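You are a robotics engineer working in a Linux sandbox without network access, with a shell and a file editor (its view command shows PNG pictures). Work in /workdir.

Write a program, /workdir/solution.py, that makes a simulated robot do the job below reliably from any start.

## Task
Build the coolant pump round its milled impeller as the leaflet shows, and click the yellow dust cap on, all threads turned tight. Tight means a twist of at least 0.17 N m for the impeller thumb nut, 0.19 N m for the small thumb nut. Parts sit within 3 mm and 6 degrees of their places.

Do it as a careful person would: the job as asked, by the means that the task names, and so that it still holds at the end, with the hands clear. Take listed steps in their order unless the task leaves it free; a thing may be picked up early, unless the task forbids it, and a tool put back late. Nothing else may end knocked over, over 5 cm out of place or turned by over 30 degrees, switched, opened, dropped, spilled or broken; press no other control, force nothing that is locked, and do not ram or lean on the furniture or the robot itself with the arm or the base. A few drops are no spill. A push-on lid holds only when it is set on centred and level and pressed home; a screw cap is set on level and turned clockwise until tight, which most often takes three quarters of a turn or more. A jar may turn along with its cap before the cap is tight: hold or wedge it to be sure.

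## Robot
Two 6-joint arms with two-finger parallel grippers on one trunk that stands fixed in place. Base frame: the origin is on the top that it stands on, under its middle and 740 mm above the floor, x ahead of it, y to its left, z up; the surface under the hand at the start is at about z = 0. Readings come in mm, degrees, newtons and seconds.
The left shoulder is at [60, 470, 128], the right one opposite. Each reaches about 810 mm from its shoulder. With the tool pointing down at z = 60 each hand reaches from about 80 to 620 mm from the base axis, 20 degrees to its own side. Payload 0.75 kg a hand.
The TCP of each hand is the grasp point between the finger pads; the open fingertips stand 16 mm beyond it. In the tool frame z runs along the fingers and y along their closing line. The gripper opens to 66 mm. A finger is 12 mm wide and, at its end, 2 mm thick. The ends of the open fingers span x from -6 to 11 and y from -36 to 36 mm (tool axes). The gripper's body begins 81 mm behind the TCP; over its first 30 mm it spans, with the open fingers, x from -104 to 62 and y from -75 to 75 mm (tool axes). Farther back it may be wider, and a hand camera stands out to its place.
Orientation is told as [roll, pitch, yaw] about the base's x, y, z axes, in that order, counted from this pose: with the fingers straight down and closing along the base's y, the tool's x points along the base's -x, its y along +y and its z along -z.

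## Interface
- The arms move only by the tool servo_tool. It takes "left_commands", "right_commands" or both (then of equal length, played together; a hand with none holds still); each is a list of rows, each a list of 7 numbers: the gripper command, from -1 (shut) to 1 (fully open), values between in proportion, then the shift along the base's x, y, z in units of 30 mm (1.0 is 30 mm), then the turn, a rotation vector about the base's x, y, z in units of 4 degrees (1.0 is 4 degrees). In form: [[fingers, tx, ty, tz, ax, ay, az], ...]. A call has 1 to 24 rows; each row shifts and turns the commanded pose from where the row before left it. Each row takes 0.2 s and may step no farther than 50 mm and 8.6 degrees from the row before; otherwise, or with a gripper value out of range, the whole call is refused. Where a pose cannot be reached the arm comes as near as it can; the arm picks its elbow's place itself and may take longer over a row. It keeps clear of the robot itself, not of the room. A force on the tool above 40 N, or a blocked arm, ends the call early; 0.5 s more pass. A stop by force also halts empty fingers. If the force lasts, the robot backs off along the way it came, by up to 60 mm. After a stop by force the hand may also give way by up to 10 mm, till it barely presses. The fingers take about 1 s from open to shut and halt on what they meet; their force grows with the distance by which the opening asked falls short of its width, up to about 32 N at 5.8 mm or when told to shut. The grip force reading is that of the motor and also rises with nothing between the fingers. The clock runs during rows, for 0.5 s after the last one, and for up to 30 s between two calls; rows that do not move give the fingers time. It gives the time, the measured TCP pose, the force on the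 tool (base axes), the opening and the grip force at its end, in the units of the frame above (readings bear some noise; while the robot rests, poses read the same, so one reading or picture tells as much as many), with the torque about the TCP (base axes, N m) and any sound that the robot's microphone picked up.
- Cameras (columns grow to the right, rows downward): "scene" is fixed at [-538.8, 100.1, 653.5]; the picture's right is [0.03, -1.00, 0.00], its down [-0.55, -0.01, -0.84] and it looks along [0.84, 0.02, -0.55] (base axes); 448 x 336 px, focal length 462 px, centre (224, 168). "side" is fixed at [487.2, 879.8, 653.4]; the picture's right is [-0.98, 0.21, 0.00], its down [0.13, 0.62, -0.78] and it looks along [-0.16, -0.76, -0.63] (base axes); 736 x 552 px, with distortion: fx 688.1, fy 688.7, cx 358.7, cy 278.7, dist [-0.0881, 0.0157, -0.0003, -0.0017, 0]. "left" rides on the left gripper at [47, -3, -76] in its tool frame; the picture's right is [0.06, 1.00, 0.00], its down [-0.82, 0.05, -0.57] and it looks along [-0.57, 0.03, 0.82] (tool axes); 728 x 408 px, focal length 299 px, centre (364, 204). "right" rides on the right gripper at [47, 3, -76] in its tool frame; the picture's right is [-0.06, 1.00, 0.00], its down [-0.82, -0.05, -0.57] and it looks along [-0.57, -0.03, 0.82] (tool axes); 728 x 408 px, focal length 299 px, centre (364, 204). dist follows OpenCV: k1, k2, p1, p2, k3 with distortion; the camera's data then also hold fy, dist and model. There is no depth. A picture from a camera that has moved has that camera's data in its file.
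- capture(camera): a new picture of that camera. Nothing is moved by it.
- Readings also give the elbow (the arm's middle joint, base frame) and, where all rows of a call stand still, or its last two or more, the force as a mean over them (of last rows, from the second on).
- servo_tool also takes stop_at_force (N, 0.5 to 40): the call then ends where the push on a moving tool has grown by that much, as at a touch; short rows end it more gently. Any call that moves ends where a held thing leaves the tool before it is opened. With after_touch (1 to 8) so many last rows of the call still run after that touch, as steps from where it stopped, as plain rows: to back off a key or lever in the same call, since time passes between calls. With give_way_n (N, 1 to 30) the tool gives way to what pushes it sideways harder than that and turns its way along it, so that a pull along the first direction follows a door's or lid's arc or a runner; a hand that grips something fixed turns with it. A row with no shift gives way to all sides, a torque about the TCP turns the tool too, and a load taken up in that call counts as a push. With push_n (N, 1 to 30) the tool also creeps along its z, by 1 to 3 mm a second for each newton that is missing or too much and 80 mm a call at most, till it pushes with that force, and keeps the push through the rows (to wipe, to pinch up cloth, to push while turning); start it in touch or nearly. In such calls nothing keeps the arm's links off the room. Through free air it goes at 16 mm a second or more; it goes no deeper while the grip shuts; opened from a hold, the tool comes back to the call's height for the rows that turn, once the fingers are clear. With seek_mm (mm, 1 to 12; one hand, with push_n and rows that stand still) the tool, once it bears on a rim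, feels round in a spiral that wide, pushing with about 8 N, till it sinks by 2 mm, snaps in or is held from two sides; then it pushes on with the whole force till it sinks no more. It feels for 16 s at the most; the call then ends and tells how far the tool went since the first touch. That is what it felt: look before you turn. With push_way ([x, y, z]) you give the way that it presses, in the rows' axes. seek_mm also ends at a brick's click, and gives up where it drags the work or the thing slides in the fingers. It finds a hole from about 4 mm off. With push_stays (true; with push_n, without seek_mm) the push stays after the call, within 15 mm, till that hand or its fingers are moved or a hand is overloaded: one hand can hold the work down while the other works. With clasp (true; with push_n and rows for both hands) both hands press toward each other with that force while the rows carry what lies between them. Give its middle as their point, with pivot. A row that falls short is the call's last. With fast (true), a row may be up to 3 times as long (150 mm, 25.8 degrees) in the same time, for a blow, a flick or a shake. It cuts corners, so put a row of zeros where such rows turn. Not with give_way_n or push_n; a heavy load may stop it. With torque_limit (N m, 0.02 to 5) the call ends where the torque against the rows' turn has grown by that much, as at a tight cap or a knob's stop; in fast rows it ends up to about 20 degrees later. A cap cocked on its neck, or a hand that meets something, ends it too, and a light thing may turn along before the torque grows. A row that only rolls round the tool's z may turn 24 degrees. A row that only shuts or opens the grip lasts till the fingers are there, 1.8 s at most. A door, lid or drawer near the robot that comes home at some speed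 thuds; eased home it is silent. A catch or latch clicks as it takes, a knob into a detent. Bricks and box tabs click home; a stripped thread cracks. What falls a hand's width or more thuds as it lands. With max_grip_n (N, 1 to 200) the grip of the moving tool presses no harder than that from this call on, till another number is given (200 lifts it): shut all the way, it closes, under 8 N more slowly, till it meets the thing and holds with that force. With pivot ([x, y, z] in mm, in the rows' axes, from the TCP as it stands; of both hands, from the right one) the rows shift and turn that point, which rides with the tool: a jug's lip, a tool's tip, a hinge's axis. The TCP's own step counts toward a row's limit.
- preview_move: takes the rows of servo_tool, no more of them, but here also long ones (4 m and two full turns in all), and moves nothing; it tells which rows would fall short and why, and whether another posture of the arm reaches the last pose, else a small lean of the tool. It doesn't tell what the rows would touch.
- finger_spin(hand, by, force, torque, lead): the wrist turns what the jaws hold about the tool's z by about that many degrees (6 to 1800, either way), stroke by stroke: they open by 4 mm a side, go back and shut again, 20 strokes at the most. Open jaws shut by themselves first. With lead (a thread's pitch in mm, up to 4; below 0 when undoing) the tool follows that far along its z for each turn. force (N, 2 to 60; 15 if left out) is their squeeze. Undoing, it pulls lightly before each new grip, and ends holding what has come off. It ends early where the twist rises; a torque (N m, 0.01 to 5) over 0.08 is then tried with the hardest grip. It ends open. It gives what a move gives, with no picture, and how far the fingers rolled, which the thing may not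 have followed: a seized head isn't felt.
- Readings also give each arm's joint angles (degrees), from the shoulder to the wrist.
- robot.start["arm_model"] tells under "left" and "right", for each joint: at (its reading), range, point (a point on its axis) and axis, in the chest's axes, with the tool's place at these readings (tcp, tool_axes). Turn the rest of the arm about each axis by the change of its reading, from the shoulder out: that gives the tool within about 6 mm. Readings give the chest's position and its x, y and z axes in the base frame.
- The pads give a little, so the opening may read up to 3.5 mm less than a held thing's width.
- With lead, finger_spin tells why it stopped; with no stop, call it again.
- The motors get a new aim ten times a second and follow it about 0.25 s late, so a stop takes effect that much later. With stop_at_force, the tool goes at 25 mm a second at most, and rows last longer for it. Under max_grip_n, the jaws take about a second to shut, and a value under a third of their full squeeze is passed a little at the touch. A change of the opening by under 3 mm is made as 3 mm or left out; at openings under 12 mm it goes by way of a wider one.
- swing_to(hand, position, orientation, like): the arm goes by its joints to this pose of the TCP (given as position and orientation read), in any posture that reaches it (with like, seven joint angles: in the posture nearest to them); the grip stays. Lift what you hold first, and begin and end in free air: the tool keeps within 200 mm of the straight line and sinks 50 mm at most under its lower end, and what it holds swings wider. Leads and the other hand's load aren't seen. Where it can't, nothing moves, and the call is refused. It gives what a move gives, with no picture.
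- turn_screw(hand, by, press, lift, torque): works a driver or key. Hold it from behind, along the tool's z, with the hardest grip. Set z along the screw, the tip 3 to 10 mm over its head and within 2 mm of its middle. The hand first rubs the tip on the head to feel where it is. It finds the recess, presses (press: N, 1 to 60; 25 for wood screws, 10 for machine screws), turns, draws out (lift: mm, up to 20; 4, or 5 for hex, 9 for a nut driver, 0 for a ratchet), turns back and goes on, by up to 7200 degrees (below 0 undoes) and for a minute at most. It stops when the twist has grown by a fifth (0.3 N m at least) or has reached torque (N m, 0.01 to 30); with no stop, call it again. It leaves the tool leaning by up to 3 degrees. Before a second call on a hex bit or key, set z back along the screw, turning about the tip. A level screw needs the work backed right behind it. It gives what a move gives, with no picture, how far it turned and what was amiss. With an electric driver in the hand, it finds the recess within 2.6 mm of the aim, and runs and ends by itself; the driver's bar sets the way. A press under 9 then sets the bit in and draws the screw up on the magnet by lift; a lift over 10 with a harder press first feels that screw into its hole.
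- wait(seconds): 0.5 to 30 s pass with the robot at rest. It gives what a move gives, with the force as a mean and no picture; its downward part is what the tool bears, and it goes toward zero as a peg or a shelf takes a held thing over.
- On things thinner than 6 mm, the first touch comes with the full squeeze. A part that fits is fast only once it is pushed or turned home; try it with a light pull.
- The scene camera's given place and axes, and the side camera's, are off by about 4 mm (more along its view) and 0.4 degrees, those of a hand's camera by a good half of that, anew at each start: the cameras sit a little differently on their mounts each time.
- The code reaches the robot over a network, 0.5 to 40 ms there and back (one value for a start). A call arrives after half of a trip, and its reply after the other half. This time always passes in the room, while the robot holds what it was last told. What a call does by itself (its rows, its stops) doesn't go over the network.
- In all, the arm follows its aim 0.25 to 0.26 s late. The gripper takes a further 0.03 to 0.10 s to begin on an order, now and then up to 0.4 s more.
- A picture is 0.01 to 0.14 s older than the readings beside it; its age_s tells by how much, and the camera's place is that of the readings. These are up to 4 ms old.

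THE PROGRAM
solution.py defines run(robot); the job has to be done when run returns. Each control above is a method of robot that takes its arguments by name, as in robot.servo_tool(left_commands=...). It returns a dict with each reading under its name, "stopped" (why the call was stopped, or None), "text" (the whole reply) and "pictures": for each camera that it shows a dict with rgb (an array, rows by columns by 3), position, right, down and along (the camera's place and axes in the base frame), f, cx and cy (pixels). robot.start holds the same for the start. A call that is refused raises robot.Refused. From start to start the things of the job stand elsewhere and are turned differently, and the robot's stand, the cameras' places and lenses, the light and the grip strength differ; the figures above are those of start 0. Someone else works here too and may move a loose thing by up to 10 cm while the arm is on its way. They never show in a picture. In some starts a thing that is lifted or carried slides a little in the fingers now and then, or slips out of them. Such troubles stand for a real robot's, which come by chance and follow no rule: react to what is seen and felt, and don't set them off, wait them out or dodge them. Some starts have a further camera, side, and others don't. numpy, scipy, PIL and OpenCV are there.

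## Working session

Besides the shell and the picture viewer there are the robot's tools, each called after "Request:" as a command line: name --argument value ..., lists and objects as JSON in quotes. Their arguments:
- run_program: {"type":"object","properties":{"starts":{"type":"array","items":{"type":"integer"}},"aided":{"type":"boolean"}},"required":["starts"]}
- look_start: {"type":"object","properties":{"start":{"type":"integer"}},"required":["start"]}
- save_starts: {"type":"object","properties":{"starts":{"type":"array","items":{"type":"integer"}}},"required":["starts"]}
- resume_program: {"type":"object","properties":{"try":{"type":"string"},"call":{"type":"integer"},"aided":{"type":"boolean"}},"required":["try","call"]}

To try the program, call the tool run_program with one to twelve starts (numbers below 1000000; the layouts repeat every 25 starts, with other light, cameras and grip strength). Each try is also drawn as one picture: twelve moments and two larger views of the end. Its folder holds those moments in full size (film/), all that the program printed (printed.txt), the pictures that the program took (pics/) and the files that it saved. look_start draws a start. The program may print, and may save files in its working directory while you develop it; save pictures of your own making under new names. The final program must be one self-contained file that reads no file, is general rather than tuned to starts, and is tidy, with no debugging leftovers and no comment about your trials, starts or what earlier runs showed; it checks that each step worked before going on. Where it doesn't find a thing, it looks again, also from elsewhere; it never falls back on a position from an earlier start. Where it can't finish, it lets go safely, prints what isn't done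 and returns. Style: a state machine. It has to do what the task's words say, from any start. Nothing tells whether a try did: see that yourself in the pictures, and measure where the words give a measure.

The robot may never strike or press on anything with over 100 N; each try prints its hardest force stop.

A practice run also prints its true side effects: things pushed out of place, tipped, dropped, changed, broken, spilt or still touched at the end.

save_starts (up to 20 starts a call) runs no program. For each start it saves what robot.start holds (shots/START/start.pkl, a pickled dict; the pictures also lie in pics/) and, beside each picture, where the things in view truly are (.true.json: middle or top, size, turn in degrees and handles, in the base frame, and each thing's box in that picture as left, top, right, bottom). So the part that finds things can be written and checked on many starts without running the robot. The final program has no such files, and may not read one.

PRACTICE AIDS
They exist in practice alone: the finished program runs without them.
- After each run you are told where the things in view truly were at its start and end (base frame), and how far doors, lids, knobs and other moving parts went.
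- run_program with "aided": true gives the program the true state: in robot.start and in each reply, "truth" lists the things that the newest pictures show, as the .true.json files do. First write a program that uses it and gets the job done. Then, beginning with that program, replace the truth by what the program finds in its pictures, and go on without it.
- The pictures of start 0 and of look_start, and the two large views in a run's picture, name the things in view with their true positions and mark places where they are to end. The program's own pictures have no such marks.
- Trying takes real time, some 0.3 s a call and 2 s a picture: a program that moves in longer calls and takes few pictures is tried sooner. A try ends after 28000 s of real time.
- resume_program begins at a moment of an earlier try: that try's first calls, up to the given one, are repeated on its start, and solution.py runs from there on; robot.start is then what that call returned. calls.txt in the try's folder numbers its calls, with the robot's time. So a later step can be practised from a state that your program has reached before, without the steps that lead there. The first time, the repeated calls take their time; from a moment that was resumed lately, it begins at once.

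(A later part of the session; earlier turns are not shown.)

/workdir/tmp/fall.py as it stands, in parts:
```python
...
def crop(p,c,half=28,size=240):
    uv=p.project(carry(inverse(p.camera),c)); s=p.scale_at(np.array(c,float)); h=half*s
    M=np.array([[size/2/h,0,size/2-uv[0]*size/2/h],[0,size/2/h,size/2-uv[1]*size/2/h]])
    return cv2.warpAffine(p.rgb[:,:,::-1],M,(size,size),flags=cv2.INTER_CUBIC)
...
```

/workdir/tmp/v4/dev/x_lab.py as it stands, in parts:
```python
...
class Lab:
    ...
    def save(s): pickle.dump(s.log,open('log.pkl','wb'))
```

```bash
cd /workdir && grep -H "slipped" runs/*/printed.txt | cut -c1-140; ls -d runs/0[3-4]* | wc -l; cat dev/ck.py; for f in tmp/x_drop.py tmp/x_slip.py tmp/x_lost.py; do echo "--- $f"; cat $f; done
```

```text
runs/019_start103/printed.txt:[245] Trouble: the impeller thumb nut has slipped out of the fingers
runs/020_start214/printed.txt:[283] Trouble: the impeller thumb nut has slipped out of the fingers
runs/020_start217/printed.txt:[269] Trouble: the impeller thumb nut has slipped out of the fingers
runs/020_start217/printed.txt:[377] Trouble: the casing has slipped out of the fingers
runs/025_start217/printed.txt:[269] Trouble: the impeller thumb nut has slipped out of the fingers
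runs/026_start320/printed.txt:[106] Trouble: the bronze spacer has slipped out of the fingers
runs/026_start320/printed.txt:[730] Trouble: the small thumb nut has slipped out of the fingers
runs/026_start321/printed.txt:[456] Trouble: the inlet cover has slipped out of the fingers
runs/033_start401/printed.txt:[542] Trouble: the small thumb nut has slipped out of the fingers
runs/033_start409/printed.txt:[342] Trouble: the impeller has slipped out of the fingers
runs/033_start409/printed.txt:[371] Trouble: the impeller has slipped out of the fingers
runs/034_start500/printed.txt:[152] Trouble: the dowel pin has slipped out of the fingers
runs/034_start500/printed.txt:[235] Trouble: the dowel pin has slipped out of the fingers
runs/034_start501/printed.txt:[230] Trouble: the dowel pin has slipped out of the fingers
runs/034_start503/printed.txt:[277] Trouble: the impeller thumb nut has slipped out of the fingers
runs/034_start503/printed.txt:[467] Trouble: the inlet cover has slipped out of the fingers
runs/034_start505/printed.txt:[63] Trouble: the shaft seal has slipped out of the fingers
runs/034_start508/printed.txt:[105] Trouble: the bronze spacer has slipped out of the fingers
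runs/034_start508/printed.txt:[234] Trouble: the dowel pin has slipped out of the fingers
runs/034_start509/printed.txt:[114] Trouble: the bronze spacer has slipped out of the fingers
runs/034_start509/printed.txt:[232] Trouble: the dowel pin has slipped out of the fingers
runs/034_start514/printed.txt:[55] Trouble: the shaft seal has slipped out of the fingers
runs/034_start515/printed.txt:[58] Trouble: the shaft seal has slipped out of the fingers
runs/034_start515/printed.txt:[295] Trouble: the impeller has slipped out of the fingers
runs/034_start515/printed.txt:[384] Trouble: the impeller thumb nut has slipped out of the fingers
runs/034_start515/printed.txt:[548] Trouble: the inlet cover has slipped out of the fingers
runs/034_start518/printed.txt:[58] Trouble: the shaft seal has slipped out of the fingers
runs/034_start519/printed.txt:[443] Trouble: the casing has slipped out of the fingers
runs/034_start521/printed.txt:[106] Trouble: the bronze spacer has slipped out of the fingers
runs/034_start521/printed.txt:[330] Trouble: the impeller thumb nut has slipped out of the fingers
runs/034_start521/printed.txt:[788] Trouble: the small thumb nut has slipped out of the fingers
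runs/034_start521/printed.txt:[1021] Trouble: the dust cap has slipped out of the fingers
runs/034_start523/printed.txt:[156] Trouble: the dowel pin has slipped out of the fingers
runs/034_start523/printed.txt:[284] Trouble: the impeller has slipped out of the fingers
runs/034_start523/printed.txt:[357] Trouble: the impeller thumb nut has slipped out of the fingers
runs/034_start523/printed.txt:[557] Trouble: the inlet cover has slipped out of the fingers
runs/039_start0/printed.txt:[215] Trouble: the impeller has slipped out of the fingers
runs/040_start600/printed.txt:[288] Trouble: the impeller thumb nut has slipped out of the fingers
runs/040_start608/printed.txt:[657] Trouble: the small thumb nut has slipped out of the fingers
runs/041_start713/printed.txt:Trouble: the impeller has slipped out of the fingers
runs/042_start20801/printed.txt:[227] Trouble: the impeller has slipped out of the fingers
runs/042_start20802/printed.txt:[251] Trouble: the impeller has slipped out of the fingers
runs/043_start30034/printed.txt:[468] Trouble: the inlet cover has slipped out of the fingers
runs/044_start40007/printed.txt:Trouble: the small thumb nut has slipped out of the fingers
runs/044_start40008/printed.txt:Trouble: the impeller thumb nut has slipped out of the fingers
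runs/046_start41014/printed.txt:[298] Trouble: the impeller thumb nut has slipped out of the fingers
runs/046_start41020/printed.txt:[74] Trouble: the shaft seal has slipped out of the fingers
107
import sys; sys.path.insert(0,'/workdir/dev')
from lib import *
class _U(pickle.Unpickler):
    def persistent_load(s,p):
        if p[0]=='robot': return None
        if p[0]=='step': return STEPS[p[1]]
        if p[0]=='kind': k=[k for k in list(globals().values()) if isinstance(k,Kind) and k.name==p[1]][0].upright; return k.fallen[p[2]] if p[2:] else k
        return globals()[p[1]]
    def find_class(s,m,n):
        import lib
        if hasattr(lib,n) and not m.startswith(('numpy','collections','builtins')): return getattr(lib,n)
        return super().find_class(m,n)
def ck(run,n): return _U(open(f'/workdir/runs/{run}/ck_{n}.pkl','rb')).load()
--- tmp/x_drop.py

def until(job,state,names):
    while state.__name__ not in names:
        note_state(job,state); state=state()
    return state
def experiment(job):
    until(job,job.set_up,('find',))
    rng=np.random.default_rng(int(abs(job.pedestal.T[0,3])*10))
    wild=rng.random()<0.6
    spots=[]; obs=Room.observe
    for i in (2,3,8,9,10,5,1,0,11,4):
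        job.steps=[STEPS[i]]; job.last_place=job.seat=None; job.tries.clear()
        def observe(self,p):
            seen=obs(self,p); keep=lambda t: t.in_holder or t.kind is not STEPS[i].kind or all(norm(t.T[:2,3]-s)>25 for s in spots)
            job.room.things=[t for t in job.room.things if keep(t)]
            return [t for t in seen if keep(t)]
        Room.observe=observe
        job.room.things=[t for t in job.room.things if t.in_holder or t.kind is not STEPS[i].kind or all(norm(t.T[:2,3]-s)>25 for s in spots)]
        try:
            until(job,job.find,('align','set_down'))
            arm=job.arm; kind=STEPS[i].kind
            lean=0 if i in (2,3,8) else rng.choice([-1,1])*rng.uniform(30,50) if i in (9,5,1) else rng.choice([-1,1])*rng.uniform(45,60)
            if lean:
                c=arm.pose@pose(TIP)
                goals=[shifted(c,UP*rng.uniform(20,50))@pose(axes=rot([lean*np.cos(a),lean*np.sin(a),0]))@pose(-TIP) for a in rng.uniform(0,6.3,12)]
                ok=job.planner.in_the_clear(arm,goals,10)
                if len(ok): job.travel(arm,ok[0])
            note('DROP',kind.name,lean,arm.pose[:3,3])
            arm.load=None; arm.grip(66); job.robot.wait(seconds=3)
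            arm.rise(170)
            P=job.fixed_views()
            ts=[t for t in SPY.truth if KINDS.get(t['name']) is kind]
            t=min(ts,key=lambda t:norm(np.array(t['centre'][:2])-job.last_place[:2])+1000*any(norm(np.array(t['centre'][:2])-s)<3 for s in spots))
            note('FELL',t); c=np.array(t['centre']); spots.append(c[:2])
            for h,n in ((150,1),(70,2)):
                for a in job.arms[::1 if arm is job.arms[0] else -1]:
                    ok=job.planner.in_the_clear(a,[pose([*c[:2],h],rot_z(x)@DOWN@rot([0,l,0]))@pose([0,0,0]) for x,l in zip(rng.uniform(0,360,14),rng.uniform(-10,10,14))],15)
                    if len(ok): break
                for g in ok[:n]:
                    job.travel(a,g); a.look()
        except (Trouble,GiveUp,job.robot.Refused) as e:
            note('FAILED',e); job.recover()
        Room.observe=obs
    job.steps=list(STEPS); job.last_place=job.seat=None
    job.finish(); job.fixed_views()
    note_state(job,job.next_step)
--- tmp/x_slip.py

_send=Arm.send; _travel=Job.travel; DROP=dict(at=None,done=set(),rng=None)
def _t(job,arm,goal):
    if DROP['rng'] is None:
        DROP['rng']=np.random.default_rng(int(sum(SPY.start['left_joint angles'])*100)%100000); DROP['steps']=set(DROP['rng'].choice(12,NDROP,replace=False).tolist()); note('DROP plan',DROP['steps'])
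    i=len(STEPS)-len(job.steps)
    if arm.load and i in DROP['steps']:
        DROP['steps'].discard(i); DROP['at']=(arm,int(DROP['rng'].integers(1,12)))
    try: return _travel(job,arm,goal)
    finally: DROP['at']=None
def _s(arm,aims,*a,**k):
    if DROP['at'] and DROP['at'][0] is arm and len(aims)>1:
        n=min(DROP['at'][1],len(aims)-1); DROP['at']=None; aims=list(aims)[:n+2]
        rows=arm.rows([arm.aim,*aims])
        for r in rows[n-1:]: r[0]=min((arm.width+12)/33-1,1)
        arm.take_readings(arm.robot.servo_tool(**{arm.hand+'_commands':rows})); arm.aim=aims[-1]
        kind=arm.load.kind; load,arm.load=arm.load,None; note('DROP',kind.name,'row',n,arm.pose[:3,3])
        arm.grip(0); arm.load=load; arm.robot.wait(seconds=1)
        arm.robot.capture(camera='side'); arm.robot.capture(camera='scene')
        note('FELL',[(t['centre'],t['tilt']) for t in SPY.truth or [] if KINDS.get(t['name']) is kind])
        arm.check_load(); return False
    return _send(arm,aims,*a,**k)
Job.travel=_t; Arm.send=_s; NDROP=4
--- tmp/x_lost.py

def experiment(job):
    for k in (SEAL,SPACER,PIN,IMPELLER_NUT,NUT,CAP): job.room.lose(k,None)
    job.room.things=[t for t in job.room.things if not t.kind.fallen]
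    job.run(job.next_step)
```

```bash
cd /workdir && python3 - <<'EOF'
from PIL import Image
d='runs/046_start41020/pics/'
ns=['055_left','062_left','066_left','070_left','078_left','081_left','095_left','098_left']
im=Image.new('RGB',(1456,1632//2*1))
im=Image.new('RGB',(4*420,2*408))
for i,n in enumerate(ns):
    im.paste(Image.open(d+n+'.png').crop((154,0,574,408)),((i%4)*420,(i//4)*408))
im.save('tmp/a.png')
EOF
grep -h "load share" runs/04[0-6]_*/log.txt | awk '{print $5}' | sort -n | awk '{a[NR]=$1} END{print NR, a[1],a[5],a[10],a[20],a[40],a[80],a[160],a[int(NR/2)]}'; grep -H "load share 0.[0-3]" runs/04[0-6]_*/log.txt | cut -c1-130 | head -50
```

```text
2273 0.00 0.00 0.00 0.00 0.00 0.54 0.61 0.78
runs/040_start601/log.txt:0 [183]   load share 0.00 [-0. -0.  0.  0. -0. -0.] w 6.90
runs/040_start603/log.txt:0 [156]   load share 0.00 [-0. -0.  0. -0.  0.  0.] w 6.50
runs/040_start604/log.txt:0 [144]   load share 0.00 [ 0.  0. -0. -0. -0.  0.] w 6.60
runs/040_start604/log.txt:0 [186]   load share 0.00 [-0. -0.  0.  0.  0. -0.] w 6.60
runs/040_start605/log.txt:0 [194]   load share 0.00 [ 0. -0.  0.  0.  0.  0.] w 6.80
runs/040_start606/log.txt:0 [158]   load share 0.00 [-0. -0. -0.  0. -0.  0.] w 6.70
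runs/040_start606/log.txt:0 [201]   load share 0.00 [ 0.  0. -0. -0.  0.  0.] w 7.00
runs/040_start607/log.txt:0 [147]   load share 0.00 [ 0.  0. -0.  0. -0. -0.] w 6.50
runs/040_start608/log.txt:0 [297]   load share 0.39 [ 0.   0.   0.3 -0.  -0.   0. ] w 20.70
runs/040_start609/log.txt:0 [194]   load share 0.00 [-0. -0.  0.  0.  0. -0.] w 6.70
runs/040_start611/log.txt:0 [141]   load share 0.00 [ 0.  0.  0. -0.  0. -0.] w 6.60
runs/040_start611/log.txt:0 [179]   load share 0.00 [ 0.  0.  0. -0.  0.  0.] w 6.60
runs/042_start20801/log.txt:0 [149]   load share 0.00 [ 0.  0.  0.  0. -0. -0.] w 6.70
runs/042_start20801/log.txt:0 [187]   load share 0.00 [ 0.  0.  0.  0. -0. -0.] w 6.70
runs/042_start20803/log.txt:0 [141]   load share 0.00 [-0. -0. -0. -0. -0. -0.] w 6.60
runs/042_start20803/log.txt:0 [183]   load share 0.00 [-0. -0. -0. -0. -0.  0.] w 6.70
runs/042_start20804/log.txt:0 [187]   load share 0.00 [-0. -0.  0. -0. -0.  0.] w 6.70
runs/042_start20805/log.txt:0 [148]   load share 0.00 [-0. -0. -0.  0.  0.  0.] w 6.80
runs/042_start20805/log.txt:0 [203]   load share 0.00 [-0. -0. -0. -0. -0. -0.] w 6.80
runs/042_start20806/log.txt:0 [154]   load share 0.00 [-0.  0. -0.  0. -0.  0.] w 6.60
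runs/042_start20806/log.txt:0 [206]   load share 0.00 [-0. -0. -0.  0. -0. -0.] w 6.60
runs/042_start20809/log.txt:0 [199]   load share 0.00 [-0. -0.  0.  0. -0.  0.] w 6.70
runs/042_start20810/log.txt:0 [164]   load share 0.00 [-0. -0.  0.  0.  0. -0.] w 6.50
runs/043_start20805/log.txt:0 [161]   load share 0.00 [ 0.  0. -0.  0. -0. -0.] w 6.80
runs/043_start20805/log.txt:0 [201]   load share 0.00 [-0. -0. -0.  0.  0. -0.] w 6.80
runs/043_start20809/log.txt:0 [160]   load share 0.00 [-0. -0.  0. -0. -0. -0.] w 6.70
runs/043_start30009/log.txt:0 [201]   load share 0.00 [-0. -0.  0.  0.  0.  0.] w 6.80
runs/043_start30011/log.txt:0 [150]   load share 0.00 [-0. -0. -0.  0. -0. -0.] w 6.50
runs/043_start30011/log.txt:0 [190]   load share 0.00 [-0. -0. -0. -0.  0. -0.] w 6.70
runs/043_start30034/log.txt:0 [148]   load share 0.00 [-0. -0. -0.  0.  0. -0.] w 6.80
runs/043_start30034/log.txt:0 [187]   load share 0.00 [-0. -0. -0. -0.  0. -0.] w 6.80
runs/043_start30036/log.txt:0 [141]   load share 0.00 [-0.  0.  0.  0.  0.  0.] w 6.40
runs/043_start30036/log.txt:0 [181]   load share 0.00 [-0.  0.  0.  0. -0.  0.] w 6.70
runs/046_start40010/log.txt:0 [206]   load share 0.00 [ 0.  0.  0.  0. -0.  0.] w 6.60
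runs/046_start41014/log.txt:0 [156]   load share 0.00 [-0. -0.  0.  0. -0.  0.] w 6.70
runs/046_start41014/log.txt:0 [195]   load share 0.00 [-0. -0.  0. -0.  0.  0.] w 6.70
runs/046_start41014/log.txt:0 [320]   load share 0.14 [-0.1  0.3  0.2 -0.1 -0.1  0. ] w 20.30
runs/046_start41015/log.txt:0 [193]   load share 0.00 [-0.  0.  0.  0.  0. -0.] w 6.50
runs/046_start41017/log.txt:0 [141]   load share 0.00 [0. 0. 0. 0. 0. 0.] w 6.60
runs/046_start41018/log.txt:0 [392]   load share 0.00 [-0.  0.  0.  0.  0.  0.] w 6.70
runs/046_start41020/log.txt:0 [52]   load share 0.12 [ 0.1  0.  -0.   0.1  0.2 -0. ] w 26.60
runs/046_start41020/log.txt:0 [55]   load share 0.13 [ 0.1 -0.   0.1 -0.1 -0.1  0. ] w 26.60
runs/046_start41020/log.txt:0 [58]   load share 0.13 [-0.   0.2  0.  -0.2 -0.2  0. ] w 26.60
runs/046_start41020/log.txt:0 [65]   load share 0.13 [-0.1 -0.  -0.  -0.1 -0.1  0. ] w 26.60
runs/046_start41021/log.txt:0 [154]   load share 0.00 [ 0.  0.  0. -0.  0. -0.] w 6.60
runs/046_start41021/log.txt:0 [193]   load share 0.00 [-0. -0.  0.  0.  0. -0.] w 6.60
runs/046_start41022/log.txt:0 [189]   load share 0.00 [-0. -0.  0. -0.  0. -0.] w 6.80
```

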